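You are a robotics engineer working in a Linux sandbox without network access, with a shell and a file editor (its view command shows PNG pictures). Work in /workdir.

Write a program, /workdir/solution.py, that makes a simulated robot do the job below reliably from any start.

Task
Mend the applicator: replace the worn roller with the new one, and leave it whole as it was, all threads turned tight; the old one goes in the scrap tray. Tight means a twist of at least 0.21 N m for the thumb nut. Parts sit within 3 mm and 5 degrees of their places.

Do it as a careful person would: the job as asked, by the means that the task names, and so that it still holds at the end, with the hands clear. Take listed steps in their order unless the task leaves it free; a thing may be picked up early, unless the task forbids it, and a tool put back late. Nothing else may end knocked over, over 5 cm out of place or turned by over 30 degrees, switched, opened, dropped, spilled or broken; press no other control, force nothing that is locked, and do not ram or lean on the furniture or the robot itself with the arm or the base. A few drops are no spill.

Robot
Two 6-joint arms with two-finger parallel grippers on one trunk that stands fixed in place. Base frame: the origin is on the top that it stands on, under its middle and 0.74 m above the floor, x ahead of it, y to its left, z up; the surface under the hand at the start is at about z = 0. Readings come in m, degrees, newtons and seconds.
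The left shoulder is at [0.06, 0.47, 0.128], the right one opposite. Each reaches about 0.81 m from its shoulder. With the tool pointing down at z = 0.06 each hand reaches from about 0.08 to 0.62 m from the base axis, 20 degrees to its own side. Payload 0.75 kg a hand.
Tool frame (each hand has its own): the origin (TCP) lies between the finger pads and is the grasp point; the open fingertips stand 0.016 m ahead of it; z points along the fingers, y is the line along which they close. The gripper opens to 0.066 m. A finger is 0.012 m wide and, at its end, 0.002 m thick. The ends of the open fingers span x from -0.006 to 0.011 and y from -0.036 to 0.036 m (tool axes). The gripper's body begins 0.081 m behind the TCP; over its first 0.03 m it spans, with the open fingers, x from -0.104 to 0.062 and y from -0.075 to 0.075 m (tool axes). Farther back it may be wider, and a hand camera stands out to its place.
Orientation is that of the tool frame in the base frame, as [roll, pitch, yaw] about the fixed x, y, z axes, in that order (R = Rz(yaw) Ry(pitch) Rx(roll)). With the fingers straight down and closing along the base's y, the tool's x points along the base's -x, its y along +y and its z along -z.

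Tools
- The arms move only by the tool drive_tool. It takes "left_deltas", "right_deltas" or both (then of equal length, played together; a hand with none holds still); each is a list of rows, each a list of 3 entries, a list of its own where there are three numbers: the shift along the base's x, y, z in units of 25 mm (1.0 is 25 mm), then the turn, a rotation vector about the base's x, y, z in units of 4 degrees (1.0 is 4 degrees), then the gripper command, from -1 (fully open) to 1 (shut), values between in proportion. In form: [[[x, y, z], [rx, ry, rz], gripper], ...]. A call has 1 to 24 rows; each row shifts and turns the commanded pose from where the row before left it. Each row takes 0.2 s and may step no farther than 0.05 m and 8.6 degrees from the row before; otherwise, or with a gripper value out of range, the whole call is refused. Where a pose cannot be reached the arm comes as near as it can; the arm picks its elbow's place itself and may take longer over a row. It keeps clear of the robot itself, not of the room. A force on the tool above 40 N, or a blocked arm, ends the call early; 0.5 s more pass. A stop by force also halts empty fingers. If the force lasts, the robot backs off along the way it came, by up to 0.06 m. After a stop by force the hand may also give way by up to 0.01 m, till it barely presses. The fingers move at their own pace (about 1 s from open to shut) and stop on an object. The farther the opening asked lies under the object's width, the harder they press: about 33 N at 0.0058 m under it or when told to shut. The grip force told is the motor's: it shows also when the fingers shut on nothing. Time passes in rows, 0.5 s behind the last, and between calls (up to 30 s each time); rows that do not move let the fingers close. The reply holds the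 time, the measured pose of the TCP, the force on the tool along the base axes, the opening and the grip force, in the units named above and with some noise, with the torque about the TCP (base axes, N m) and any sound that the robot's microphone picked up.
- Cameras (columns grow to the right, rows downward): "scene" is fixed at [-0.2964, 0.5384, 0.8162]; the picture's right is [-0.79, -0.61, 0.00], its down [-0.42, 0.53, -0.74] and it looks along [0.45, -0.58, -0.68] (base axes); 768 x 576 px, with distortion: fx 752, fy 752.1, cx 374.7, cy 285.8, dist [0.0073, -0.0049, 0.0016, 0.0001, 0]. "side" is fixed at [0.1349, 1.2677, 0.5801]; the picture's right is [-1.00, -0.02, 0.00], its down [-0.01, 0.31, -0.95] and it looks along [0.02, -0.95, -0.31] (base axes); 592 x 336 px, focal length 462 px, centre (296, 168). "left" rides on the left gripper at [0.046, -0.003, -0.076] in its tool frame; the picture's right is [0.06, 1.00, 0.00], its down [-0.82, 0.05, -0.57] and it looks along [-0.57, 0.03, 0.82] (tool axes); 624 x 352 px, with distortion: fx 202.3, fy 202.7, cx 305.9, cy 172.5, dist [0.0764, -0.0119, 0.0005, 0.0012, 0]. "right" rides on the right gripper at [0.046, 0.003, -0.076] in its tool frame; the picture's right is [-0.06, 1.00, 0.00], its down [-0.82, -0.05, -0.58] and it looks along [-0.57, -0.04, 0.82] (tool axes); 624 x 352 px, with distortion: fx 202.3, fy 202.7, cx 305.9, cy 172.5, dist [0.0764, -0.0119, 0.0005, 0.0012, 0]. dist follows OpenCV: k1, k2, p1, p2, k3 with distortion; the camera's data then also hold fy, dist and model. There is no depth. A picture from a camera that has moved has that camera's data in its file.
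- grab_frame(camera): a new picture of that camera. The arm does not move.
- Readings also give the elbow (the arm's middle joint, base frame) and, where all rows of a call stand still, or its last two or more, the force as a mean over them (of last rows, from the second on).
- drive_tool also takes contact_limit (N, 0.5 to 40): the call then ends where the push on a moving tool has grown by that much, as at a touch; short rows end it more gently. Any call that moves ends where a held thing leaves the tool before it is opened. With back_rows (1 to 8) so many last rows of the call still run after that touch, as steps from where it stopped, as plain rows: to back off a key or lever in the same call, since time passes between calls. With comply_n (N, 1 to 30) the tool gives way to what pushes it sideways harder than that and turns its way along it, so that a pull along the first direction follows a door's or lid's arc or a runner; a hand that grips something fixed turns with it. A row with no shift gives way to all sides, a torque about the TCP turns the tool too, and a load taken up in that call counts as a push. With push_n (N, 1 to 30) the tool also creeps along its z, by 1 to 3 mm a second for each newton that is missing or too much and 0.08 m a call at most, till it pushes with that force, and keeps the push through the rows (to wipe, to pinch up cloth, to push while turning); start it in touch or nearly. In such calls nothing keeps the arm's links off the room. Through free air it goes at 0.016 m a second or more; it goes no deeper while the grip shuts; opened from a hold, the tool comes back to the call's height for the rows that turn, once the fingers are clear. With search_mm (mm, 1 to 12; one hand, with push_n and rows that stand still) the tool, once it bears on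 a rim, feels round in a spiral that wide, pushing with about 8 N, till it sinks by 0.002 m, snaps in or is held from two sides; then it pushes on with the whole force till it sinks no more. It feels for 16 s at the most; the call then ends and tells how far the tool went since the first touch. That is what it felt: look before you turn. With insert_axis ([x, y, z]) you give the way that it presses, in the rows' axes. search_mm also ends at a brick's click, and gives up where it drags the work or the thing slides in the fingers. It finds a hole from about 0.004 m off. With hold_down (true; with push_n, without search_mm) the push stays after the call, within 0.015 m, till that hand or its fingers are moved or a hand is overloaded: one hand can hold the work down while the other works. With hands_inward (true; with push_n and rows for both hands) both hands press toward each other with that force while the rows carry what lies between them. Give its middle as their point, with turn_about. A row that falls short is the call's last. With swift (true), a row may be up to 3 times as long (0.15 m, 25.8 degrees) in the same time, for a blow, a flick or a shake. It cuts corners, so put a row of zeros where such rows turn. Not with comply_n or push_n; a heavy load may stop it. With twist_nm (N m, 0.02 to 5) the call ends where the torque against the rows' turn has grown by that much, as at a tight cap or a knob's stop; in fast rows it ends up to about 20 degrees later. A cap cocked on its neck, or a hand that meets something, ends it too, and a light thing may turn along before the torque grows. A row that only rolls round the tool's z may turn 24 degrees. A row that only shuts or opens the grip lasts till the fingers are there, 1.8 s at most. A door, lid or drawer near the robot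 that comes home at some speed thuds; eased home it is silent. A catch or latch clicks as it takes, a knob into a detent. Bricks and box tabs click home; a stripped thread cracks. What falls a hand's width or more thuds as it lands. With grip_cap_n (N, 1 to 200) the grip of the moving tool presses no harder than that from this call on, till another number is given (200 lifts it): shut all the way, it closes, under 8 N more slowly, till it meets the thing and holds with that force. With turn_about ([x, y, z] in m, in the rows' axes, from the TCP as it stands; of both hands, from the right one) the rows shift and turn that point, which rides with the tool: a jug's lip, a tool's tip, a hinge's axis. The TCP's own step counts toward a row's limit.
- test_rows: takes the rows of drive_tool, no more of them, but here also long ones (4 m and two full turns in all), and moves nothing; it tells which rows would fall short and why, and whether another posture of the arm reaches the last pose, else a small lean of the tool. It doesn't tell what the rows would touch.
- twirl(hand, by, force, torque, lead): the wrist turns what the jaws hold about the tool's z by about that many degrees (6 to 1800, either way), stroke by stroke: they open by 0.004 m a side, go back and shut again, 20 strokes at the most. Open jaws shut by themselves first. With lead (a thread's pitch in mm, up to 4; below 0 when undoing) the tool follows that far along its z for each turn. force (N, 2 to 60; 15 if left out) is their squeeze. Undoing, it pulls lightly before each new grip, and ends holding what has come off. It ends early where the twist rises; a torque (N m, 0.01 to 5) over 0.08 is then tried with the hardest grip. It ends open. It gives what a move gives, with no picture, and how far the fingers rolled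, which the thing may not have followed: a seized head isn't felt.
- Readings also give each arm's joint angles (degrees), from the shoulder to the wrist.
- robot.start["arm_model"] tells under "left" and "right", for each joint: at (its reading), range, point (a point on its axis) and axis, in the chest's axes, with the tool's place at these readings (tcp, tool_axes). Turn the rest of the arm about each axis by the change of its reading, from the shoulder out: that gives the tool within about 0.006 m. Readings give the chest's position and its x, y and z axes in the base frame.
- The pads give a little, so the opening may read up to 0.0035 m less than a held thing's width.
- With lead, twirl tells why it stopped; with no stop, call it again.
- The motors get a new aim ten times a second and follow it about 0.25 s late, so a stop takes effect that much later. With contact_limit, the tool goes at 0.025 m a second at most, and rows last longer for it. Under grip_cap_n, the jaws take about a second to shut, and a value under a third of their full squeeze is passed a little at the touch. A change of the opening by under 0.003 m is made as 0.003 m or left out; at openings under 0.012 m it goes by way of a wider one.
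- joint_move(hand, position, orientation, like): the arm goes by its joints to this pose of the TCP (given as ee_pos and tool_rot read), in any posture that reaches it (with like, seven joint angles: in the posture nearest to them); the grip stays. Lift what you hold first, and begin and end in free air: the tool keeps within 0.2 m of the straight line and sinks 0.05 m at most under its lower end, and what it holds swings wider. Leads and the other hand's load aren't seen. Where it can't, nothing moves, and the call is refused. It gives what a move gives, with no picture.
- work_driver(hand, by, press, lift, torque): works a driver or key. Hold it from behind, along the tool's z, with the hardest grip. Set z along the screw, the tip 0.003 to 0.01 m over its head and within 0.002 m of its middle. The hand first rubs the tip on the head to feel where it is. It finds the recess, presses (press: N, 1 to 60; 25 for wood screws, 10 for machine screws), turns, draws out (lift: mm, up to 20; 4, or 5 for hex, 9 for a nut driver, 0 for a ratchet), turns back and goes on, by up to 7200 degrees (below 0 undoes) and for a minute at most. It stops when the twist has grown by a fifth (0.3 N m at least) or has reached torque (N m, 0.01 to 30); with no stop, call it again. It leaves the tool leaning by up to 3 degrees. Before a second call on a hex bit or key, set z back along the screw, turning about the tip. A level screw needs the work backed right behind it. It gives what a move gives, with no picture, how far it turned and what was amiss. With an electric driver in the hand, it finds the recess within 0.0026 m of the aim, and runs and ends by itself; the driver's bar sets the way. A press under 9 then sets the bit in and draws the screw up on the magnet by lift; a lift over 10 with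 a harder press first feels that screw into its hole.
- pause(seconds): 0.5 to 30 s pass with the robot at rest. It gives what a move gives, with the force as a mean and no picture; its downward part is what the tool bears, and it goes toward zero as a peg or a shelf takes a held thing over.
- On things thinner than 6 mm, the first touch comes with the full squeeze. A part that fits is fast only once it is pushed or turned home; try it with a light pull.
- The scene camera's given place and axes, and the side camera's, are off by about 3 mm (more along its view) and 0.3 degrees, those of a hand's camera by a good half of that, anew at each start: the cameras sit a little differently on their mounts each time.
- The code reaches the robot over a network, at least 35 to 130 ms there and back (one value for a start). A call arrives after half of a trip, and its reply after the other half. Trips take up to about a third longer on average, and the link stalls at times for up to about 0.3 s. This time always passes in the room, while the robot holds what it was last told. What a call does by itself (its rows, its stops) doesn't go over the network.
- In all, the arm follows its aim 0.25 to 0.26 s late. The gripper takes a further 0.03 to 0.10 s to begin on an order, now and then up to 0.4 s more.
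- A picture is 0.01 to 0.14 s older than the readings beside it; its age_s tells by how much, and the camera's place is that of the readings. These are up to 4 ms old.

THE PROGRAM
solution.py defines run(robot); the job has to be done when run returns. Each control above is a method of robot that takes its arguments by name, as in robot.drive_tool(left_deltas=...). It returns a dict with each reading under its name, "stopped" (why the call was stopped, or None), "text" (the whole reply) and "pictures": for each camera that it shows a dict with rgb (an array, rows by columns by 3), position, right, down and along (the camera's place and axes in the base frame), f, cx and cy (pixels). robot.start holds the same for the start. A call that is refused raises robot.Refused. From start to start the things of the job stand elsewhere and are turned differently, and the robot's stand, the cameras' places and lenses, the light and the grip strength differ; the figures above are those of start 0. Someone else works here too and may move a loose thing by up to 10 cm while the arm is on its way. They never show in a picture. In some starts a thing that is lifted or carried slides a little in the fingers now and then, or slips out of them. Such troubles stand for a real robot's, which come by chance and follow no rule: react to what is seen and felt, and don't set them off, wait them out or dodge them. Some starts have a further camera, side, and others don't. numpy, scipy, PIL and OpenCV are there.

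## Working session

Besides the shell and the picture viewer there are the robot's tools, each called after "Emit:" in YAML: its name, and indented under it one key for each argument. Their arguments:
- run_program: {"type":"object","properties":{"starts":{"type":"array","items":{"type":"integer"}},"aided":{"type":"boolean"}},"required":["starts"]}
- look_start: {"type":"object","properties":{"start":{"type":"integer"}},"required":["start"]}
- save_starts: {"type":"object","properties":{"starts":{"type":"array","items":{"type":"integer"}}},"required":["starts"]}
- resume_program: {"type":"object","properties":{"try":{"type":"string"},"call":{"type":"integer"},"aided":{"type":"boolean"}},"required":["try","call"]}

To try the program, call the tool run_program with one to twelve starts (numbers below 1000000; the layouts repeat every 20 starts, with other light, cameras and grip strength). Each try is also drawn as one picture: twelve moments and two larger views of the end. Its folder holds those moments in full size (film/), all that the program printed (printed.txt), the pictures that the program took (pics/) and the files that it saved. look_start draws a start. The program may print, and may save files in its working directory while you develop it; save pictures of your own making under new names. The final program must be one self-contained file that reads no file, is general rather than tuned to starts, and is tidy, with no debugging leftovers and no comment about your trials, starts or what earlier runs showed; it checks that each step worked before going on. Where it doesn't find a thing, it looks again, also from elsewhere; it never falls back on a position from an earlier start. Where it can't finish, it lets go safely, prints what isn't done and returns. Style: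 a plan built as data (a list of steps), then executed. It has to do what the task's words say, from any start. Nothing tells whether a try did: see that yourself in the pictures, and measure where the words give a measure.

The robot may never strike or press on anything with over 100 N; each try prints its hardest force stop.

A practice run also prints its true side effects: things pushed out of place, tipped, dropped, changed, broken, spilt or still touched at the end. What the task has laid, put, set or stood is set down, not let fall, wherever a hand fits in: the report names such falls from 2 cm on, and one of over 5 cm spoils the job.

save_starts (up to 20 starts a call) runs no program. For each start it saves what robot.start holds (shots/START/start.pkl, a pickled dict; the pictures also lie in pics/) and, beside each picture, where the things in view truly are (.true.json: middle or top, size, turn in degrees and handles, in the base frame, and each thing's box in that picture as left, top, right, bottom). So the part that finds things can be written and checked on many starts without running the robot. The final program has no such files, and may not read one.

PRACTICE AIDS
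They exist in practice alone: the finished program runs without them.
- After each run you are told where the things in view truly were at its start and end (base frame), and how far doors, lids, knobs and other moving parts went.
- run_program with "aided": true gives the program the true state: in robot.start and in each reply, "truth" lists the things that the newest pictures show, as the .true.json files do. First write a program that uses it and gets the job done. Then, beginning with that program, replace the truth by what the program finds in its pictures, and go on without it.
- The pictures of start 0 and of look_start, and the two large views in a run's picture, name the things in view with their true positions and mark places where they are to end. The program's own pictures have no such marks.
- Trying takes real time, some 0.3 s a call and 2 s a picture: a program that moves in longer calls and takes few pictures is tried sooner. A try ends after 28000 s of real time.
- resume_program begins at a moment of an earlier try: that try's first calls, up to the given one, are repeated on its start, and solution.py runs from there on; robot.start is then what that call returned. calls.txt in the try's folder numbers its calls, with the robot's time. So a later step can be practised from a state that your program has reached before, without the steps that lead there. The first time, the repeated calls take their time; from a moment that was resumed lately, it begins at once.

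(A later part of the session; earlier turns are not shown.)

```bash
cd /workdir && cat src/d_hand*
```

```text
# ---------------------------------------------------------------- one arm

ROW_SHIFT, ROW_TURN, MOST_ROWS = 0.025, 4.0, 24
STILL = np.zeros(6)
SEATED, LOOSE, HELD, LOST = "on the applicator", "loose", "held", "lost"


class Trouble(Exception):
    """A step did not go as it should."""


class Chain:
    """The arm's joints, from the model that the robot gives."""

    LEAST_ELBOW = 28.0      # degrees; straighter than this the arm is hard to steer

    def __init__(self, start, side):
        model = start["arm_model"][side]
        chest = pose(start["chest position"], np.array(start["chest axes"]).T)
        self.joints = [n for n, axis in enumerate(model["axis"]) if any(axis)]
        axes = unit(np.array(model["axis"])[self.joints] @ chest[:3, :3].T)
        self.signs = np.r_[np.sign(axes[0, 2]), 1, 1, 1, 1, -np.sign(axes[5, 2])]     # so that both arms count alike
        self.rest = np.array(model["at"])[self.joints] * self.signs
        self.limits = np.sort(np.array(model["range"])[self.joints] * self.signs[:, None])
        self.points, self.axes = carry(chest, model["point"])[self.joints], axes * self.signs[:, None]
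        self.tool = chest @ pose(model["tcp"], Rotation.from_matrix(np.array(model["tool_axes"]).T).as_matrix())
        self.shoulder = self.points[0, :2]
        self.length = np.linalg.norm(np.diff(self.points[[1, 2, 4]], axis=0), axis=1).sum()

    def place(self, angles):
        """The tool's pose, and its step for one degree of each joint."""
        motion, points, axes = np.eye(4), [], []
        for point, axis, rotation in zip(self.points, self.axes, turn(self.axes * (angles - self.rest)[:, None])):
            points.append(carry(motion, point))
            axes.append(motion[:3, :3] @ axis)
            motion = motion @ pose(point - rotation @ point, rotation)
        tool = motion @ self.tool
        return tool, np.c_[np.radians(np.cross(axes, tool[:3, 3] - points)), axes].T

    def bearing(self, tool):
        return np.degrees(np.arctan2(*(tool[:2, 3] - self.shoulder)[::-1]))

    def solve(self, goal):
        """The joint angles for a pose, with the elbow up."""
        swing = wrap(self.bearing(goal) - self.bearing(self.tool))
        angles = np.array([self.rest[0] + swing, 0.0, 90.0, 0.0, 90.0, self.rest[5] + swing])
        angles[5] -= yaw_of(goal) - yaw_of(self.tool)
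        for _ in range(30):
            tool, slopes = self.place(angles)
            slopes, miss = slopes / MM_DEGREES[:, None], gap(goal, tool) / MM_DEGREES
            change = np.linalg.solve(slopes.T @ slopes + 0.01 * np.eye(6), slopes.T @ miss)
            angles = angles + change / max(1.0, np.abs(change).max() / 20)
            if np.abs(change).max() < 0.01:
                break
        return wrap(angles)

    def span(self, goal):
        """How far from the shoulder the wrist is in this pose."""
        return np.linalg.norm(carry(goal @ inverse(self.tool), self.points[4]) - self.points[1])

    def allows(self, goal):
        angles = self.solve(goal)
        within = (angles > self.limits[:, 0] + 5).all() and (angles < self.limits[:, 1] - 5).all()
        return within and angles[2] > self.LEAST_ELBOW and apart(goal, self.place(angles)[0]) < 0.001


class ErrorMap:
    """Learns from pictures how far the tool truly lies from its reading (Gaussian process regression)."""

    JOINT_OFFSET = np.array([2.0, 1.0, 1.0, 2.5, 2.5, 2.5])
    JOINT_DRIFT = np.array([0.15, 0.25, 0.25, 0.3, 0.3, 0.3])
    JOINT_PLAY = np.array([0.05, 0.05, 0.05, 0.15, 0.15, 0.15])
    POSTURE_RANGE = np.array([40.0, 35.0, 45.0, 40.0, 40.0, 200.0])

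    def __init__(self, chain):
        self.chain = chain
        self.places, self.errors = [], np.zeros(0)
        self.relations = self.weights = np.zeros((0, 0))

    def describe(self, angles):
        tool, slopes = self.chain.place(angles)
        return angles, slopes, tool[:3, :3], len(self.places)

    def relation(self, first, second):
        likeness_of_postures = np.exp(-0.5 * (((first[0] - second[0]) / self.POSTURE_RANGE) ** 2).sum())
        joints = self.JOINT_OFFSET ** 2 + self.JOINT_DRIFT ** 2 * likeness_of_postures
        joints = joints + self.JOINT_PLAY ** 2 * np.exp(-abs(first[3] - second[3]) / 4)
        result = first[1] * joints @ second[1].T
        result[:3, :3] += 0.007 ** 2 * np.eye(3) + 0.001 ** 2 * first[2] @ second[2].T
        result[3:, 3:] += 0.3 ** 2 * np.eye(3) + 0.3 ** 2 * first[2] @ second[2].T
        return result

    def relations_to(self, here):
        return np.hstack([np.zeros((6, 0))] + [self.relation(here, place) for place in self.places])

    def add(self, angles, error, doubt):
        here = self.describe(angles)
        border = self.relations_to(here)
        self.relations = np.block([[self.relations, border.T], [border, self.relation(here, here) + doubt]])
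        self.places.append(here)
        self.errors = np.r_[self.errors, error]
        self.weights = np.linalg.inv(self.relations)

    def at(self, angles):
        """The expected step from reading to true pose, and its spread."""
        here = self.describe(angles)
        relations = self.relations_to(here)
        shares = relations @ self.weights
        return shares @ self.errors, np.sqrt(np.abs(np.diag(self.relation(here, here) - shares @ relations.T)))


class Hand:
    """One arm with its gripper and camera.  Poses are true ones unless they are called readings."""

    def __init__(self, robot, side):
        self.robot, self.side = robot, side
        self.chain = Chain(robot.start, side)
        self.errors = ErrorMap(self.chain)
        self.load = self.held = None        # the part that it holds, and that part's pose in the tool frame
        self.load_seen = self.astray = False
        self.dead_ends = []
        self.aim = self.home = fingers_down((*(self.chain.shoulder * (1, 0.77) + (0.19, 0)), 0.25), 0)
        self.note(robot.start)
        self.command, self.opening = self.reading, FULL_OPENING
        picture = robot.start["pictures"][side]
        self.lens, self.mount = Lens(picture), inverse(self.reading) @ stated_pose(picture)
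        self.mount_found = self.find_mount(picture)

    def note(self, reply):
        def value(name):
            return np.array(reply[f"{self.side}_{name}"], float)

        self.reading = pose(value("ee_pos"), Rotation.from_euler("xyz", value("tool_rot"), degrees=True).as_matrix())
        self.angles, self.width = value("joint angles")[self.chain.joints] * self.chain.signs, float(value("width"))
        self.force, self.twist = value("force"), value("wrist_torque")[2]
        self.stopped, self.out_of_reach = reply.get("stopped"), "out of reach" in reply.get("text", "")
        self.update_tool()

    def update_tool(self):
        self.tool = shifted(self.reading, self.errors.at(self.angles)[0])
        if self.load:
            self.load.pose = self.tool @ self.held

    def reading_for(self, goal):
        reading = goal
        for _ in range(2):
            reading = shifted(goal, -self.errors.at(self.chain.solve(reading))[0])
        return reading

    def angles_for(self, goal):
        return self.chain.solve(self.reading_for(goal))

    def reaches(self, goal):
        return self.chain.span(goal) < self.chain.length and self.chain.allows(self.reading_for(goal))

    def can_work_at(self, goal):
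        """Whether the hand can come down to a pose, with the arm clear of its own base and of the trunk."""
        shoulder = self.chain.shoulder
        run = goal[:2, 3] - shoulder
        past_trunk = shoulder + run * np.clip(-shoulder @ run / (run @ run), 0, 1)
        tried = any(np.hypot(*step[:2]) < 0.04 and abs(step[5]) < 25 for step in (gap(goal, end) for end in self.dead_ends))
        return (np.linalg.norm(run) > 0.135 and np.linalg.norm(past_trunk) > 0.055 and not tried
                and self.reaches(goal) and self.reaches(raised(goal, 0.05)))

    def eased(self, goal):
        """The goal, leaning outward as far as it takes to reach it."""
        axis = np.cross(unit(np.r_[goal[:2, 3] - self.chain.shoulder, 0]), UP)
        leaning = (shifted(goal, np.r_[0, 0, 0, lean * axis]) for lean in range(0, 36, 5))
        return next(filter(self.reaches, leaning), goal)

    def points(self):
        """Points on the gripper and its load, in the tool frame."""
        load = carry(self.held, self.load.kind.skin[0][::7]) if self.load else np.zeros((0, 3))
        return np.vstack([gripper_points(self.width if self.load else self.opening), load])

    def lifted(self, tool, level):
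        """A pose, raised if need be till the gripper and its load are above a level."""
        return raised(tool, max(0.0, level - carry(tool, self.points())[:, 2].min()))

    def wound(self, goal, angle):
        """The goal spun so that the last joint stands at the angle."""
        return spun(goal, self.angles_for(goal)[5] - angle)

    # -- moving

    def drive(self, steps, **options):
        """Play steps of the commanded pose, one row each.  Without options, any stop is trouble."""
        grip = 1 - 2 * self.opening / FULL_OPENING
        for first in range(0, len(steps), MOST_ROWS):
            batch = steps[first:first + MOST_ROWS]
            rows = [[(step[:3] / ROW_SHIFT).tolist(), (step[3:] / ROW_TURN).tolist(), grip] for step in batch]
            self.note(self.robot.drive_tool(**{f"{self.side}_deltas": rows}, **options))
            for step in batch:
                self.command = shifted(self.command, step)
            if self.stopped or self.out_of_reach or "push_n" in options:
                self.command = self.reading
            if self.load and not self.grips(self.load):
                part, self.load = self.load, None
                part.state, part.fell = LOST, True
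                raise Trouble(f"the {part.name} slipped out of the fingers")
            if self.stopped and not options:
                raise Trouble(f"the {self.side} hand was {self.stopped}")
            if self.out_of_reach:
                self.astray = True
                self.back_out("can't reach its goal")

    def back_out(self, why):
        """Give up the move, and note its aim so that the next try takes another."""
        self.dead_ends = self.dead_ends[-3:] + [self.aim]
        raise Trouble(f"the {self.side} hand {why}")

    def follow(self, goals, pace=0.03):
        """Go through the poses on straight lines, in rows no longer than pace."""
        steps, command, self.aim = [], self.command, goals[-1]
        for goal in map(self.reading_for, goals):
            step, command = gap(goal, command), goal
            count = int(np.ceil(max(np.linalg.norm(step[:3]) / pace, np.linalg.norm(step[3:]) / 8.4, 1e-9)))
            steps += [step / count] * count
        self.drive(steps)
        if (np.abs(gap(self.command, self.reading) / MM_DEGREES) > (20, 20, 40, 7, 7, 7)).any():
            self.astray = True
            self.back_out("fell short")

    def swing(self, goal):
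        """Go to a pose through free air by the joints, which also makes the commanded pose known."""
        reading = self.reading_for(goal)
        angles = np.zeros(7)
        angles[self.chain.joints] = self.chain.solve(reading) * self.chain.signs
        self.note(self.robot.joint_move(
            hand=self.side, position=reading[:3, 3].tolist(), like=angles.tolist(),
            orientation=Rotation.from_matrix(reading[:3, :3]).as_euler("xyz", degrees=True).tolist()))
        self.command, self.astray = reading, False

    def miss(self, goal):
        """The step to the goal, for the foot of what the hand holds or else for its tool point."""
        point = self.held if self.load else np.eye(4)
        return gap(goal @ point, self.tool @ point)

    def settle(self, goal):
        """Go to a pose in free air, unless the hand is about there."""
        if np.linalg.norm(self.miss(goal) / MM_DEGREES / (3, 3, 9, 1.5, 1.5, 2)) > 1:
            self.follow([goal], pace=0.02)

    def creep(self, goal, stride=0.007, limit=10.0):
        """Go up or down to a pose in short steps that also make up for drift.  False if the way is blocked."""
        line, idle = UP if self.load else rising(goal), None
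        line = line * np.sign(self.miss(goal)[:3] @ line)
        for _ in range(int(self.miss(goal)[:3] @ line / stride) + 7):
            step, before = self.miss(goal), self.tool[:3, 3]
            left = step[:3] @ line
            if left < 0.001:
                return True
            advance = min(stride, 0.8 * left + 0.0003)
            self.drive([np.r_[0.8 * (step[:3] - left * line) + advance * line, step[3:] * (0.3, 0.3, 0.5)]])
            idle = self.force if idle is None else idle
            if (idle - self.force) @ line > limit and (self.tool[:3, 3] - before) @ line < 0.6 * advance:
                return False
        return False

    def align(self, goal, slack, lever=0.0):
        """Trim the place on its level, and the yaw by its effect at the lever's end."""
        for _ in range(6):
            step = self.miss(goal)
            aside, swung = np.hypot(*step[:2]), abs(np.radians(step[5])) * lever
            if max(aside, swung) < slack and step[2] < 0.002:
                break
            step[:2] *= 0.8 * (aside > slack / 2)
            step[2] *= step[2] > 0.0015
            step[3:] *= (0.0, 0.0, 0.7 * (swung > slack))
            self.drive([step])

    def set_opening(self, opening):
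        self.opening = opening
        self.drive([STILL])

    def take(self, part):
        """Count the part between the shut fingers as held; the pads centre and square it."""
        held = inverse(self.tool) @ part.pose
        nearest = np.arange(3) == np.abs(held[1, :3]).argmax()
        across = unit(held[1, :3] * ((1, 1, 0) if part.kind.round and not nearest[2] else nearest))
        held = pose(axes=turn(np.degrees(np.cross(held[:3, :3] @ across, (0, 1, 0))))) @ held
        held[1, 3] -= carry(held, part.kind.middle)[1]
        self.load, self.held, self.load_seen, part.state = part, held, True, HELD
        self.update_tool()

    def let_go(self, state):
        part, self.load = self.load, None
        part.state, part.fell = state, state == LOST
        self.set_opening(part.kind.opening(self.held))

    def grips(self, part):
        return -0.007 < self.width - part.kind.width(inverse(self.tool) @ part.pose) < 0.004

    def holds_squarely(self):
        """Whether its load lies in the fingers as it must to be fitted."""
        kind = self.load.kind
        offset = abs(carry(self.held, kind.middle)[0])
        return self.load_seen and 180 - tilt_of(self.held) <= kind.most_lean and offset < kind.most_offset

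    def roll(self, angle, rise=0.0, pace=23.9, **options):
        """Turn about the tool's own axis, anticlockwise from above."""
        count = int(np.ceil(abs(angle) / pace))
        self.drive([np.r_[0, 0, rise, -angle * self.command[:3, 2]] / count] * count, **options)

    # -- seeing

    def finger(self, side, shares):
        """Points on one finger's outline in the tool frame; side n of the outline has shares n to n + 1."""
        corners = np.vstack([FINGER, FINGER[:1]])
        points = np.stack([np.interp(shares, np.arange(len(corners)), column) for column in corners.T], -1)
        return (points + (0, self.width / 2, 0)) * (1, side, 1)

    def find_mount(self, picture):
        """Correct the camera's place on the gripper by the outline of the fingers, if that shows well."""
        view = View(picture, stated_pose(picture))
        shares = np.r_[np.linspace(1.25, 1.95, 16), np.linspace(2.15, 2.85, 8), np.linspace(3.03, 3.47, 18)]
        points = np.vstack([self.finger(side, shares) for side in (-1, 1)])
        ahead = np.vstack([self.finger(side, shares + 0.001 * side) for side in (-1, 1)])
        tints = [np.full(len(points), TINT_NUMBER[tint]) for tint in ("table", "dark")]
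        start, offset = self.mount, np.zeros(3)

        def pixels(spots, offset):
            return self.lens.project(carry(inverse(pose(offset * 1e-3) @ start), spots))

        for reach, slack in ((10, 3.0), (6, 1.0), (3, 0.4), (2, 0.3)):
            normals = unit(pixels(ahead, offset) - pixels(points, offset))[:, ::-1] * [1, -1]
            found, score = view.edges(pixels(points, offset), normals, *tints, reach)
            weight = np.sqrt(score) * (score > 0.08)
            offset = least_squares(
                lambda trial: np.r_[((pixels(points, trial) - found) * normals).sum(1) * weight, 0.1 * trial],
                offset, loss="cauchy", f_scale=slack).x
        good = (weight > 0) & (np.abs(((pixels(points, offset) - found) * normals).sum(1)) < 0.8)
        if min(good[np.tile(shares.astype(int), 2) == side].mean() for side in (1, 2, 3)) < 0.45:
            return False
        self.mount, self.errors = pose(offset * 1e-3) @ start, ErrorMap(self.chain)
        self.update_tool()
        return True

    def view(self):
        picture = self.robot.grab_frame(camera=self.side)["pictures"][self.side]
        self.mount_found = self.mount_found or self.find_mount(picture)
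        hidden = np.zeros(picture["rgb"].shape[:2], np.uint8)
        for side in (-1, 1):
            outline = carry(inverse(self.mount), self.finger(side, np.arange(0, len(FINGER), 0.125)))
            cv2.fillPoly(hidden, [np.rint(self.lens.project(outline)).astype(np.int32)], 1)
        hidden = cv2.dilate(hidden, np.ones((5, 5), np.uint8))
        return View(picture, self.tool @ self.mount, hidden, self.errors.at(self.angles)[1][3:].max())

    def sight(self, view, fixed, others):
        """Find the hand's true pose from bodies whose place is known.  False if the picture doesn't tell."""
        spread = 1.5 * self.errors.at(self.angles)[1] + MM_DEGREES * (1.5, 1.5, 1.5, 0.5, 0.5, 0.5)
        fit = view.fit(fixed, others, pose(self.tool[:3, 3]), spread, by_camera=True)
        sure = fit.edges >= 60 and fit.share >= 0.6
        if sure:
            self.errors.add(self.angles, gap(view.camera @ inverse(self.mount), self.reading), fit.doubt)
            self.update_tool()
        view.camera, view.unsteady = self.tool @ self.mount, self.errors.at(self.angles)[1][3:].max()
        return sure

    def see_load(self, view, others):
        """Find how the load lies in the fingers now, if the picture tells."""
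        for doubt in (1.0, 3.0):
            trial = Body(self.load.solids, self.load.pose)
            spread = MM_DEGREES * (3 * doubt, 0.4, 3 * doubt, 0.5, 5 * doubt, 0.0 if self.load.kind.round else 1.0)
            fit = view.fit([trial], others, self.tool, spread)
            self.load_seen = fit.share * view.agreement(trial, others) > GOOD_MATCH
            if self.load_seen:
                self.held = inverse(self.tool) @ trial.pose
                return self.update_tool()
```

```bash
cd /workdir && cat src/e_bench*
```

```text
# ---------------------------------------------------------------- the bench and the things on it

CELL = 0.004
GRID = CELL * np.mgrid[-40:120, -180:160, 0:1][..., 0].transpose(1, 2, 0)


def cell_of(points):
    """The places of points in GRID, as pixels of an image that has a value for each cell."""
    return ((points - GRID[0, 0]) / CELL)[..., 1::-1]


def room_in(free):
    """For each cell of GRID the distance to the nearest one that isn't free."""
    return CELL * cv2.distanceTransform(np.pad(free.astype(np.uint8), 1), cv2.DIST_L2, 5)[1:-1, 1:-1]


def overturned(kind, place):
    return place @ pose(2 * kind.middle, turn([0, 180, 0]))


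class Part(Body):
    """A loose thing; seat is its pose in the mended applicator."""

    def __init__(self, name, kind, seat=None):
        super().__init__(kind.solids, seat)
        self.name, self.kind, self.seat = name, kind, seat
        self.state = LOST if seat is None else SEATED
        self.fell = False       # whether it has yet to be picked up after a fall

    def middle(self):
        return carry(self.pose, self.kind.middle)

    def points(self):
        return carry(self.pose, self.kind.skin[0])

    def guises(self, place):
        """The poses that look the same as a given one."""
        return [place] if self.kind in (NUT, TRAY) else [place, overturned(self.kind, place)]

    def same_way_round(self, place):
        """Of the poses that look like a given one, the most upright; the plate keeps its ends as they were."""
        if self.kind is PLATE and place[:3, 1] @ self.pose[:3, 1] < 0:
            place = place @ upright((0, 0, 0), 180)
        return max(self.guises(place), key=lambda guise: guise[2, 2])

    def settings(self, spot):
        """The ways to set it down at an upright pose: where it is let go, and where it then rests."""
        half, length = self.kind.size[0] / 2, self.kind.size[2]
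        spot = self.same_way_round(spot)
        if self.kind.round:
            lying = pose((-length / 2, 0, half), turn([0, 90, 0]))
            return [(rest, rest) for rest in [spot] + [spun(spot, yaw) @ lying for yaw in range(0, 360, 30)]]
        tipped = pose((-half, 0, 0), turn([0, -55, 0])) @ pose((half, 0, 0))
        return [(rest @ tip, rest) for tip in (np.eye(4), tipped) for rest in (spot, spun(spot, 180))]

    def is_on_seat(self):
        leeway = (0.0025, 0.0025, 0.006 if self.kind is NUT else 0.0025)
        return self.seat is not None and tilt_of(self.pose) < 4 and (np.abs(gap(self.pose, self.seat)[:3]) < leeway).all()

    def is_on_pin(self):
        step = gap(self.pose, self.seat)
        return np.hypot(*step[:2]) < 0.006 and step[2] < entry_height(self) + 0.003

    def stands_on_table(self):
        return self.state == LOOSE and self.pose[2, 3] < 0.008 and tilt_of(self.pose) < 4


def entry_height(part):
    """How high over its seat a part meets the top of its pin or stud."""
    return (STUD_TOP if part.kind in (NUT, PLATE) else PIN_TOP) - part.seat[2, 3]


class Bench:
    """What the pictures have shown of the bench."""

    def __init__(self, shoulders):
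        self.robot_bodies = [Body(TRUNK, pose())] + [Body(ARM_BASE, pose((*place, 0))) for place in shoulders]
        self.frame, self.parts = None, {}
        self.bare = np.zeros(GRID.shape[:2], bool)
        self.elbow_room = np.zeros(GRID.shape[:2], np.float32)     # distance to where unknown things may stand

    def bodies(self, *but):
        known = [self.frame] * bool(self.frame) + [part for part in self.parts.values() if part.state != LOST]
        return [body for body in known + self.robot_bodies if body not in but]

    def landmarks(self):
        seated = [part for part in self.parts.values() if part.state == SEATED and part.kind is not NUT]
        return [self.frame] + seated

    def neighbours(self, part, reach):
        """The loose parts that lie within reach of a part, the nearest first."""
        gaps = {other: other.distance(part.points()).min() for other in self.parts.values()
                if other.state == LOOSE and other is not part}
        return [other for other in sorted(gaps, key=gaps.get) if gaps[other] < reach]

    def table_cells(self, view, points):
        """Which of the points on the table are in plain view, and which of them look like the table."""
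        shade, tints, seen = view.probe(points, self.bodies())
        seen &= tints == TINT_NUMBER["table"]
        return seen, seen & (np.abs(shade - (-0.3, 0.005, 0.0)) < (0.75, 0.05, 0.03)).all(1)

    def map_table(self, view):
        eye = view.camera[:3, 3]
        cells = ~self.bare & (np.linalg.norm(GRID - eye, axis=-1) < 2 * eye[2])
        self.bare[cells] = self.table_cells(view, GRID[cells])[1]
        strange = ~self.bare & (clearance(self.bodies(), GRID + 0.003 * UP) > 0.012)
        self.elbow_room = room_in(1 - cv2.morphologyEx(strange.astype(np.uint8), cv2.MORPH_OPEN, np.ones((7, 7))))

    def is_bare(self, view, kind, place):
        """Whether nothing unknown shows where a thing is to be set down; if it does, the map learns of it."""
        feet = carry(place, kind.footprint() + kind.middle) * (1, 1, 0)
        cells = np.linalg.norm(GRID[:, :, None] - feet, axis=-1).min(-1) < kind.size[0] / 2 + 0.015
        seen, bare = self.table_cells(view, GRID[cells])
        strange = np.zeros(cells.shape, np.uint8)
        strange[cells] = seen & ~bare
        strange = cv2.morphologyEx(strange, cv2.MORPH_OPEN, np.ones((5, 5))) > 0
        self.bare &= ~strange
        return not strange.any()

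    def free_places(self, part, near):
        """Upright poses for a part on bare table with room for the fingers, the nearest to a point first."""
        free = cv2.morphologyEx(self.bare.astype(np.uint8), cv2.MORPH_CLOSE, np.ones((3, 3)))
        for height in (0.003, 0.012):
            free &= clearance(self.bodies(part), GRID + height * UP) > 0
        room = room_in(free) - part.kind.size[0] / 2
        spots, options = GRID[::3, ::3].reshape(-1, 3), []
        detour = np.linalg.norm(spots[:, :2] - near[:2], axis=1)
        detour += 4 * np.maximum(0.125 - self.elbow_room[::3, ::3].ravel(), 0)
        detour += 4 * np.maximum(0.14 - clearance(self.robot_bodies[1:], spots + 0.1 * UP), 0)
        for swing in [0] if part.kind.round else range(-75, 91, 15):
            yaw = swing + yaw_of(part.seat)
            feet = spots[:, None] + carry(upright((0, 0, 0), yaw), part.kind.footprint())
            margin = sample(room, cell_of(feet)).min(1)
            beyond = np.maximum(feet[..., 0].max(1) - self.frame.pose[0, 3] - 0.13, 0)
            cost = detour + 6 * np.maximum(0.04 - margin, 0) + 5 * beyond + abs(swing) / 1500
            options += [(cost[n], n, yaw) for n in np.flatnonzero(margin > 0.015)]
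        places = np.zeros((0, 3))
        for _, n, yaw in sorted(options)[:1500]:
            place = np.r_[spots[n, :2], yaw / 1000]
            if (np.linalg.norm(places - place, axis=1) > 0.01 + len(places) / 2000).all():
                places = np.vstack([places, place])
                yield upright(spots[n], yaw)

    def floor(self, *but):
        """For each cell of GRID the height of what a small thing would come to rest on."""
        heights = np.zeros(GRID.shape[:2], np.float32)
        for body in self.bodies(*but, *self.robot_bodies):
            local = carry(inverse(body.pose), GRID)
            for solid in body.solids if getattr(body, "state", None) != HELD else []:
                heights = np.maximum(heights, (solid.aside(local) < 0) * np.float32(body.pose[2, 3] + solid.high))
        return cv2.morphologyEx(heights, cv2.MORPH_OPEN, np.ones((5, 5)))

    # -- finding things

    def sightings(self, view, kind, level, others, count):
        """The places on a level or floor where the picture has most of the colour and outline of a kind of thing."""
        places = GRID + np.asarray(level)[..., None] * UP
        shade, tints, seen = view.probe(places.reshape(-1, 3) + kind.middle, others)
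        own, expected = likeness(shade, TINT_NUMBER[kind.tint]) ** 0.5, likeness(shade, tints) ** 0.5
        match = (own / (own + expected + 0.1) * seen * (tints != TINT_NUMBER[kind.tint])).reshape(GRID.shape[:2])
        half = np.array(kind.size[:2]) / 2
        span = np.arange(-int(np.hypot(*half) / CELL) - 4, int(np.hypot(*half) / CELL) + 5) * CELL
        offsets = np.stack(np.meshgrid(span, span, indexing="ij"), -1)
        yaws, scores = [0] if kind.round else range(-90, 90, 6), []
        for yaw in yaws:
            outside = (np.abs(offsets @ turn([0, 0, yaw])[:2, :2]) - half).max(-1)
            inside, ring = outside < 0, (outside > 0.005) & (outside < 0.016)
            kernel = inside / inside.sum() - 0.7 * ring / ring.sum()
            scores.append(cv2.filter2D(match.astype(np.float32), -1, kernel, borderType=cv2.BORDER_CONSTANT))
        scores = np.array(scores)
        if self.frame:
            scores *= cv2.dilate(self.bare.astype(np.uint8), np.ones((21, 21))) | (self.frame.distance(GRID) < 0.02)
        for _ in range(count):
            turned, row, column = np.unravel_index(scores.argmax(), scores.shape)
            if scores.max() < 0.08:
                return
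            yield upright(places[row, column], yaws[turned])
            scores[:, np.linalg.norm(GRID - GRID[row, column], axis=-1) < 1.5 * half[0]] = 0

    def slide_to_ends(self, view, plate, others):
        """The plate's pose slid along its length till its ends lie where its colour ends; its holes repeat."""
        along, up = np.arange(-0.3, 0.3, 0.002), plate[2, :3]
        uppermost = np.copysign(0.012, up[0]) + 0.008 * up[0], 0, 0.005 + 0.005 * up[2]
        points = carry(plate, along[:, None] * (0, 1, 0) + uppermost)
        shade, tints, seen = view.probe(points, others)
        own, expected = likeness(shade, TINT_NUMBER[PLATE.tint]) ** 0.5, likeness(shade, tints) ** 0.5
        eye = view.camera[:3, 3]
        seen &= cast(others, eye, unit(points - eye))[0] > np.linalg.norm(points - eye, axis=1)
        votes = (own / (own + expected + 0.05) - 0.4) * seen * (tints != TINT_NUMBER[PLATE.tint])
        shifts = along[np.abs(along) < 0.13]
        scores = (np.abs(along - shifts[:, None]) < PLATE.size[1] / 2) @ votes - 20 * np.abs(shifts)
        return plate @ pose((0, shifts[scores.argmax()], 0))

    def match(self, view, part, guess, slack=0.006, lift=0.003, tilt=0.0, swing=5.0):
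        """Fit a resting part to the picture from a guess; how well it fits (0 to 1), and its pose."""
        trial, others = Body(part.solids, guess), self.bodies(part)
        middle = carry(guess, part.kind.middle)
        drift, tilt = np.radians(view.unsteady) * np.linalg.norm(middle - view.camera[:3, 3]), tilt + view.unsteady
        swing = 0.0 if part.kind.round and tilt_of(guess) < 10 else swing
        spread = slack + drift, slack + drift, lift + drift, tilt, tilt, swing
        fit = view.fit([trial], others, pose(middle), spread)
        if part.kind is PLATE:
            fitted, trial.pose = trial.pose, self.slide_to_ends(view, trial.pose, others)
            if apart(fitted, trial.pose) > 0.001:
                fit = view.fit([trial], others, pose(trial.pose[:3, 3]), spread, search=False)
        return fit.share * view.agreement(trial, others) * (fit.edges >= 10), trial.pose

    def confirm(self, view, part):
        """Whether a part shows about where it is believed to be; if so, its pose is corrected."""
        leeway = dict(slack=0.001, swing=0.5) if part.state == SEATED else dict(tilt=5.0 * (not part.stands_on_table()))
        score, place = self.match(view, part, part.pose, **leeway)
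        if score > GOOD_MATCH:
            part.pose = place
        return score > GOOD_MATCH

    def restfulness(self, part, poses):
        """From 0 to 1, how nearly a part would touch something in each pose without sinking into what is fixed."""
        points, _, tints = part.kind.skin
        points = points[tints != TINT_NUMBER["hole"]][::7] @ poses[:, :3, :3].transpose(0, 2, 1) + poses[:, None, :3, 3]
        gaps = {body: body.distance(points).min(1) for body in self.bodies(part)}
        fixed = [gap for body, gap in gaps.items() if getattr(body, "state", SEATED) == SEATED] + [points[..., 2].min(1)]
        sunk, afloat = -np.min(fixed, 0) - 0.002, np.min(fixed + list(gaps.values()), 0) - 0.006
        return 1 / (1 + (np.maximum(sunk, 0) / 0.003) ** 2 + (np.maximum(afloat, 0) / 0.006) ** 2)

    def tumbles(self, view, part, place, explained):
        """The poses near a place in which a fallen part explains most of the picture, by several random searches."""
        kind, dice = part.kind, np.random.default_rng(0)
        sight = unit(carry(place, kind.middle) - view.camera[:3, 3])
        wobble = (70, 70, 0) if kind.round else (12, 50, 8)
        best = np.array([place @ pose(kind.middle)] * 12)
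        for searches, draws, least, most in [(12, 60, 0.7, 1.4)] + [(12, 25, 0.1, 0.6)] * 4 + [(5, 40, 0.02, 0.3)] * 8:
            scale = np.exp(dice.uniform(np.log(least), np.log(most), (searches * draws, 1)))
            scale[::draws] = 0
            steps = np.tile(np.eye(4), (len(scale), 1, 1))
            steps[:, :3, :3] = Rotation.from_euler("XYZ", scale * dice.normal(0, wobble, (len(scale), 3)), True).as_matrix()
            steps[:, :3, 3] = scale * dice.normal(0, 0.2 * np.array(kind.size), (len(scale), 3))
            trials = best[:searches].repeat(draws, 0) @ steps
            trials[:, :3, 3] += scale * dice.normal(0, 0.025, scale.shape) * sight
            poses = trials @ pose(-kind.middle)
            scores = (explained(poses) * (0.3 + self.restfulness(part, poses))).reshape(searches, draws)
            best = trials[(np.arange(searches) * draws + scores.argmax(1))[np.argsort(-scores.max(1))]]
        return best[:3] @ pose(-kind.middle)

    def hunt(self, view, part):
        """Seek a part anywhere in the picture: on its seat, standing or fallen.  How well it shows, or 0 if it doesn't."""
        kind, others, found = part.kind, self.bodies(part), [(GOOD_MATCH, None)]
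        levels = [0.0] if kind is TRAY else [0.0, PIN_TOP] if kind is PLATE else [self.floor(part)]
        places = [place for level in levels for place in self.sightings(view, kind, level, others, 3 if kind.round else 2)]

        def consider(guess, handicap=0.0, **leeway):
            score, place = self.match(view, part, guess, **leeway)
            found.append((score * self.restfulness(part, place[None])[0] ** 0.5 - handicap, place))

        def best():
            return max(found, key=lambda result: result[0])

        if part.pose is not None:
            consider(part.pose, tilt=5.0 * (tilt_of(part.pose) > 4))
        for place in places * (kind is NUT and part.fell):
            consider(overturned(kind, place), slack=0.01)
        for guess in [part.seat] * (part.seat is not None) + places + [spun(place, 90) for place in places if kind is TRAY]:
            if best()[0] < CLEAR_MATCH:
                consider(guess, slack=0.01, swing=12.0)
        explained = None
        for place in places * (kind is not TRAY):
            if best()[0] < CLEAR_MATCH:
                explained = explained or view.evidence(kind, others)
                for guess in self.tumbles(view, part, place, explained):
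                    consider(guess, handicap=0.1, slack=0.003, tilt=4.0, swing=4.0)
        score, place = best()
        if place is None:
            return 0.0
        part.pose = part.same_way_round(place)
        part.state = SEATED if part.is_on_seat() and not part.fell else LOOSE
        return score

    def find_applicator(self, view):
        """Seek the whole applicator by its side plate, and list its parts."""
        best, slant = (GOOD_MATCH, None), view.unsteady
        for bar in self.sightings(view, PLATE, PLATE_SEAT, self.robot_bodies, 2):
            for half_turn in (0, 180):
                frame = Body(FRAME, spun(raised(bar, -PLATE_SEAT), half_turn))
                plate = Body(PLATE.solids, raised(frame.pose, PLATE_SEAT))
                spread = np.r_[np.array([0.008, 0.008, 0.002]) + 0.005 * slant, slant, slant, 4.0]
                fit = view.fit([frame, plate], self.robot_bodies, plate.pose, spread)
                score = fit.share * view.agreement(frame, [plate] + self.robot_bodies)
                best = max(best, (score, frame.pose), key=lambda result: result[0])
        if best[1] is None:
            return False
        self.frame = Body(FRAME, upright(best[1][:3, 3] * (1, 1, 0), yaw_of(best[1])))
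        for name, kind, y, height in (
                ("side plate", PLATE, 0.0, PLATE_SEAT), ("first nut", NUT, -STUD_Y, NUT_SEAT),
                ("second nut", NUT, STUD_Y, NUT_SEAT), ("worn roller", WORN_ROLLER, -PIN_Y, ROLLER_SEAT),
                ("sound roller", ROLLER, PIN_Y, ROLLER_SEAT)):
            self.parts[name] = Part(name, kind, self.frame.pose @ pose((0, y, height)))
        self.parts.update({name: Part(name, kind) for name, kind in (("new roller", ROLLER), ("scrap tray", TRAY))})
        self.tell_rollers_apart(view)
        return True

    def tell_rollers_apart(self, view):
        """Decide by their colours which pin bears the worn roller; the new one is to take its place."""
        worn, sound = self.parts["worn roller"], self.parts["sound roller"]
        others = self.bodies(worn, sound)

        def score(*places):
            return sum(view.agreement(Body(part.solids, place), others) for part, place in zip((worn, sound), places))

        if score(sound.pose, worn.pose) > score(worn.pose, sound.pose):
            worn.pose, sound.pose = worn.seat, sound.seat = sound.seat, worn.seat
        self.parts["new roller"].seat = worn.seat
```

```bash
cd /workdir && cat src/f_moves*
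```

```text
# ---------------------------------------------------------------- looking, fetching and setting down

SAFE_LEVEL = 0.13       # fingertips and loads travel above this height
LOOK_LEVEL = 0.19       # height of the tool point for a picture from above
FRONT = 0.35            # the hands keep short of this where they can; farther ahead the cameras see poorly
TRUNK_BERTH = 0.18      # how far from the trunk the tool goes round it
SPINS = np.array([upright((0, 0, 0), yaw) for yaw in range(0, 360, 15)])
NEARBY = sorted(0.025 * np.mgrid[-8:9, -8:9].reshape(2, -1).T, key=np.linalg.norm)
LOOKOUTS = np.array([(0.23, y, 0.0) for y in np.arange(-0.6, 0.6, 0.13)] + [(0.0, -0.2, 0.0), (0.0, 0.2, 0.0)])


class Mover:
    """Both hands at the bench: they find parts and take them from place to place."""

    def __init__(self, robot):
        self.robot = robot
        self.hands = [Hand(robot, side) for side in ("right", "left")]
        self.bench = Bench([hand.chain.shoulder for hand in self.hands])

    def holder(self, part):
        return next((hand for hand in self.hands if hand.load is part), None)

    def nearer_hand(self, point):
        return min(self.hands, key=lambda hand: np.linalg.norm(hand.chain.shoulder - point[:2]))

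    # -- travelling

    def route(self, hand, start, end):
        """Poses from start to end that keep the last joint in its range, and the tool off the trunk."""
        joints = hand.angles_for(hand.eased(end)) - hand.angles_for(hand.eased(start))
        spin = joints[0] - joints[5]
        spin += wrap(yaw_of(end) - yaw_of(start) - spin)
        rest = gap(end, spun(start, spin))
        shares = np.linspace(0, 1, 2 + int(max(apart(start, end) / 0.06, abs(spin) / 33)))
        way = [shifted(spun(start, share * spin), share * rest) for share in shares]
        room = [self.bench.robot_bodies[0].distance(carry(tool, hand.points())).min() for tool in way]
        if min(room) < min(0.025, room[0], room[-1]) - 0.002:
            outward = [np.maximum(TRUNK_BERTH / np.hypot(*tool[:2, 3]) - 1, 0) * tool[:3, 3] * (1, 1, 0) for tool in way]
            way = [start] + [pose(shift) @ tool for shift, tool in zip(outward, way)] + [end]
        return [hand.eased(hand.lifted(tool, SAFE_LEVEL)) for tool in way]

    def travel(self, hand, goal):
        """Go to a pose over the top of everything, with the other hand out of the way."""
        if goal is not hand.home:
            for other in self.hands:
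                if other is not hand:
                    self.go_home(other)
        step, way = gap(goal, hand.tool), []
        if np.hypot(*step[:2]) > 0.02 or np.linalg.norm(step[3:]) > 15:
            way = self.route(hand, hand.lifted(hand.tool, SAFE_LEVEL), hand.lifted(goal, SAFE_LEVEL))
        hand.follow(way + [hand.eased(goal)])

    def go_home(self, hand):
        if apart(hand.tool, hand.home) > 0.03:
            self.travel(hand, hand.home)

    # -- looking

    def look(self, hand):
        """Take a picture, and learn from it where the hand truly is and how its load lies."""
        view = hand.view()
        if self.bench.frame:
            landmarks = self.bench.landmarks()
            hand.sight(view, landmarks, self.bench.bodies(*landmarks))
        if hand.load:
            hand.see_load(view, self.bench.bodies(hand.load))
        self.bench.map_table(view)
        return view

    def look_over(self, point, yaw):
        """A picture from high over a point, or as near to there as is safe; it is widest along the yaw's y axis."""
        hand = self.nearer_hand(point)
        if not hand.load:
            hand.opening = FULL_OPENING
        points = hand.points()
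        for offset, half_turn in product(NEARBY, (0, 180)):
            tool = fingers_down((*(np.minimum(point[:2], (FRONT, 1.0)) + offset), LOOK_LEVEL), yaw + half_turn)
            if (abs(wrap(yaw + half_turn - hand.chain.bearing(tool))) < 130 and tool[0, 3] <= FRONT
                    and clearance(self.bench.robot_bodies, carry(tool, points)).min() > 0.04 and hand.can_work_at(tool)):
                self.travel(hand, tool)
                break
        return self.look(hand)

    def overview(self):
        for hand in self.hands:
            self.go_home(hand)
        picture = self.robot.grab_frame(camera="scene")["pictures"]["scene"]
        view = View(picture, stated_pose(picture))
        self.bench.map_table(view)
        return view

    def tour(self, part=None):
        """Pictures of the bench: from over where a part was last known, from the scene camera, then from lookouts."""
        known = part is not None and part.pose is not None
        near = part.middle() if known else LOOKOUTS.mean(0)
        for yaw in [yaw_of(part.pose), yaw_of(part.pose) + 90] if known else []:
            yield self.look_over(near, yaw)
        yield self.overview()
        for point in LOOKOUTS[np.linalg.norm(LOOKOUTS - near, axis=1).argsort()]:
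            yield self.look_over(point, 90)

    def study(self, part):
        """Look from above at a part that has been sighted; True once two pictures in a row agree on its place."""
        for swing in (25, -25, 25):
            sighted = part.middle()
            if not self.bench.hunt(self.look_over(sighted, yaw_of(part.pose) + swing), part):
                break
            if np.linalg.norm(part.middle() - sighted) < 0.025:
                return True
        part.state = LOST
        return False

    def locate(self, part):
        """Find a lost part, and check on the loose ones that it may have knocked."""
        if not any(self.bench.hunt(view, part) and self.study(part) for view in self.tour(part)):
            raise Trouble(f"the {part.name} is nowhere to be seen")
        for other in self.bench.neighbours(part, 0.03):
            self.verify(self.look_over(other.middle(), yaw_of(other.pose)), other)

    def verify(self, view, part):
        """Check that a part is still where it was, and correct its pose."""
        if not self.bench.confirm(view, part):
            part.state = LOST
            raise Trouble(f"the {part.name} is not where it was")

    # -- choosing grips and places

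    def tool_for(self, hand, part, place, held, opening=None):
        """The roomiest pose of the tool that has the part at a place, or None if there is none."""
        level = upright((0, 0, 0), np.degrees(np.arctan2(place[2, 1], place[2, 0])))
        tools = (place @ level @ SPINS if part.kind.round else place[None]) @ inverse(held)
        tools = [tool for tool in tools[tools[:, 2, 2] < -0.6] if hand.chain.span(tool) < hand.chain.length]
        if not tools:
            return None
        outline = gripper_points(part.kind.opening(held) if opening is None else opening)
        points = np.array([carry(tool, outline) for tool in tools])
        above_table = (points[..., 2] > 0.06 * (FINGER_REACH - outline[:, 2]) - 0.001).all(1)   # the tips may touch it
        room = clearance(self.bench.bodies(part), points).min(1) * above_table
        unknown = (sample(self.bench.elbow_room, cell_of(points)) < CELL) | (points[..., 0] > FRONT + points[..., 2] / 3)
        berth = np.minimum(clearance(self.bench.robot_bodies, points).min(1), 0.05)
        wrist = np.abs([wrap(yaw_of(tool) - hand.chain.bearing(tool)) for tool in tools])
        askew = np.abs([tool[2, 1] for tool in tools])
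        for n in np.argsort(0.3 * unknown.mean(1) + 5e-5 * wrist + 0.03 * askew - 0.3 * berth - np.minimum(room, 0.02)):
            if room[n] > 0.002 and hand.can_work_at(tools[n]):
                return tools[n]
        return None

    def grip_for(self, part, origin, place, use):
        """A hand, hold and tool pose of this use or better for a part at its origin; plain ones also reach the place."""
        holds = [hold for hold in part.kind.holds if hold.use <= use]
        for hold, guise, hand in product(holds, part.guises(origin), self.hands):
            tool = self.tool_for(hand, part, guise, hold.pose, hold.opening)
            if tool is not None and (use > PLAIN or self.tool_for(hand, part, place, hold.pose) is not None):
                return hand, hold, tool
        return None

    def best_grip(self, part, place):
        return next(filter(None, (self.grip_for(part, part.pose, place, use) for use in USES)), None)

    def stopover(self, hand, place):
        """Where the hand can let its load go, and where that then rests, so that it gets on best toward the place."""
        part = hand.load
        near = hand.home if part.kind is NUT else place if part.kind is PLATE else (part.pose + place) / 2
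        spots = list(islice(self.bench.free_places(part, near[:3, 3]), 120))
        for use, spot in product((PLAIN, RIGHTING, SHIFTING), spots):
            for release, rest in part.settings(spot):
                if ((use > PLAIN or tilt_of(rest) < 1)
                        and self.tool_for(hand, part, raised(release, 0.003), hand.held) is not None
                        and self.grip_for(part, rest, place, use)):
                    return release, rest
        return None

    # -- picking up and setting down

    def reach_for(self, part, hand, hold, tool):
        """Bring the fingers to a part by eye."""
        part.pose, grasp = tool @ hold.pose, inverse(hold.pose)
        hand.opening = hold.opening
        for _ in range(3):
            tool = part.pose @ grasp
            hover = self.headroom(part, hand, tool)
            self.travel(hand, backed(tool, hover))
            self.verify(self.look(hand), part)
            if apart(tool, part.pose @ grasp) < 0.008:
                break
        hand.follow([backed(part.pose @ grasp, hover - 0.012)])
        if not hand.creep(part.pose @ grasp, stride=0.012) and hand.miss(part.pose @ grasp)[2] < -0.003:
            hand.back_out(f"met something on its way to the {part.name}")
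        if hold.use < DRAGGING:
            self.verify(self.look(hand), part)
            if apart(hand.tool, part.pose @ grasp) > 0.015:
                raise Trouble(f"the {part.name} does not lie between the fingers")
            hand.align(part.pose @ grasp, 0.0018, lever=0.06)
            if hand.miss(part.pose @ grasp)[2] < 0:
                hand.creep(part.pose @ grasp)

    def headroom(self, part, hand, tool):
        """How far the empty hand backs off from a part for its fingertips to be well above it."""
        near = part.points()[np.linalg.norm(part.points() - tool[:3, 3], axis=1) < 0.08]
        return near[:, 2].max(initial=0.0) - carry(tool, hand.points())[:, 2].min() + 0.025

    def drag(self, hand, part):
        """With the fingertips on a flat part, slide it away from what hems it in."""
        def room(shift):
            return sum(clearance(self.bench.bodies(part), part.points()[::5] + share * shift).min() for share in (0.2, 1))

        shift = max(0.03 * SPINS[:, :3, 0], key=room)
        part.state, part.pose = LOST, pose(shift) @ part.pose
        hand.drive([STILL] * 5, push_n=5)
        hand.drive([np.r_[shift, 0, 0, 0] / 8] * 8, push_n=5)
        hand.follow([raised(hand.tool, 0.03)], pace=0.015)

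    def make_room(self, part):
        """Take a loose neighbour away from a part that the fingers can't get at.  False if there is none to take."""
        for other in self.bench.neighbours(part, 0.03):
            if other.kind is not TRAY and self.grip_for(other, other.pose, other.seat, SHIFTING):
                self.park(self.pick_up(other, other.seat), other.seat)
                return True
        return False

    def pick_up(self, part, place):
        """Take a part, if possible so that it can go straight to the place."""
        grip = self.best_grip(part, place)
        if (grip is None or grip[1].use == DRAGGING) and self.make_room(part):
            raise Trouble(f"the {part.name} was hemmed in")
        if grip is None:
            part.state = LOST
            raise Trouble(f"no hand could get at the {part.name}")
        hand, hold, _ = grip
        self.reach_for(part, *grip)
        if hold.use == DRAGGING:
            self.drag(hand, part)
            raise Trouble(f"the {part.name} was hemmed in")
        hand.set_opening(SHUT)
        if not hand.grips(part):
            part.state = LOST
            hand.back_out(f"missed the {part.name}")
        lift = 0.008 + entry_height(part) * part.is_on_pin()
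        hand.take(part)
        if not hand.creep(raised(hand.tool, lift), stride=0.01, limit=25.0):
            raise Trouble(f"the {part.name} is stuck")
        return hand

    def hover_over(self, hand, place, height):
        """Carry the load to a height over a place and look; the view, and the load's pose when it is there."""
        tool = self.tool_for(hand, hand.load, raised(place, 0.003), hand.held)
        if tool is None:
            raise Trouble(f"there is no room to put the {hand.load.name} down")
        place = raised(tool, -0.003) @ hand.held
        self.travel(hand, raised(tool, height - 0.003))
        return self.look(hand), place

    def set_down(self, hand, place, rest):
        """Lower the load till it is felt to bear on the place below it, and let it come to its rest."""
        part, tool = hand.load, place @ inverse(hand.held)
        hand.follow([raised(tool, 0.055), raised(tool, 0.025)], pace=0.02)
        if hand.creep(raised(tool, 0.005), stride=0.01):
            hand.creep(raised(tool, -0.02), stride=0.003, limit=6.0)
        if hand.load_seen and part.pose[2, 3] - place[2, 3] > 0.012:
            hand.back_out(f"met something under the {part.name}")
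        hand.drive([np.r_[0, 0, 0.002, 0, 0, 0]])
        self.release(hand, LOOSE, pose(gap(part.pose, place)[:3] * (1, 1, 0)) @ rest)

    def release(self, hand, state, place):
        part = hand.load
        hand.let_go(state)
        part.pose = place
        hand.follow([hand.eased(backed(hand.tool, self.headroom(part, hand, hand.tool)))], pace=0.02)
        self.verify(self.look(hand), part)

    def park(self, hand, place):
        """Set the load down on the table, within reach of a hand that can take it on to the place."""
        part, tour = hand.load, self.tour()
        for _ in range(6):
            stopover = self.stopover(hand, place)
            if stopover is None:
                next(tour)
                continue
            view, spot = self.hover_over(hand, stopover[0], 0.075)
            if self.bench.is_bare(view, part.kind, stopover[1]):
                return self.set_down(hand, spot, stopover[1])
        raise Trouble(f"there is no free place for the {part.name}")

    def bring(self, part, place):
        """Get a part into a hand that can fit it at the place, by way of the table if need be."""
        for _ in range(5):
            hand = self.holder(part) or self.pick_up(part, place)
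            if hand.holds_squarely() and self.tool_for(hand, part, raised(place, 0.003), hand.held) is not None:
                return hand
            self.park(hand, place)
        raise Trouble(f"the {part.name} can't be brought to its place")

    def recover(self):
        """After trouble: let go of what is stuck or wrongly gripped, and lift the hands clear."""
        for hand in self.hands:
            if not hand.load and hand.opening == SHUT:
                hand.set_opening(min(hand.width + 0.016, FULL_OPENING))
            astray = hand.astray
            with suppress(Trouble):
                low = hand.tool[2, 3] < 0.16
                if low and not hand.creep(hand.eased(backed(hand.tool, 0.03)), stride=0.012, limit=25.0):
                    if hand.load and hand.load.is_on_pin():
                        hand.let_go(SEATED if hand.load.kind is NUT else LOST)
                if astray:
                    hand.follow([hand.eased(hand.lifted(hand.tool, SAFE_LEVEL + 0.06))])
            if astray and carry(hand.tool, hand.points())[:, 2].min() > SAFE_LEVEL:
                hand.swing(hand.home)
```

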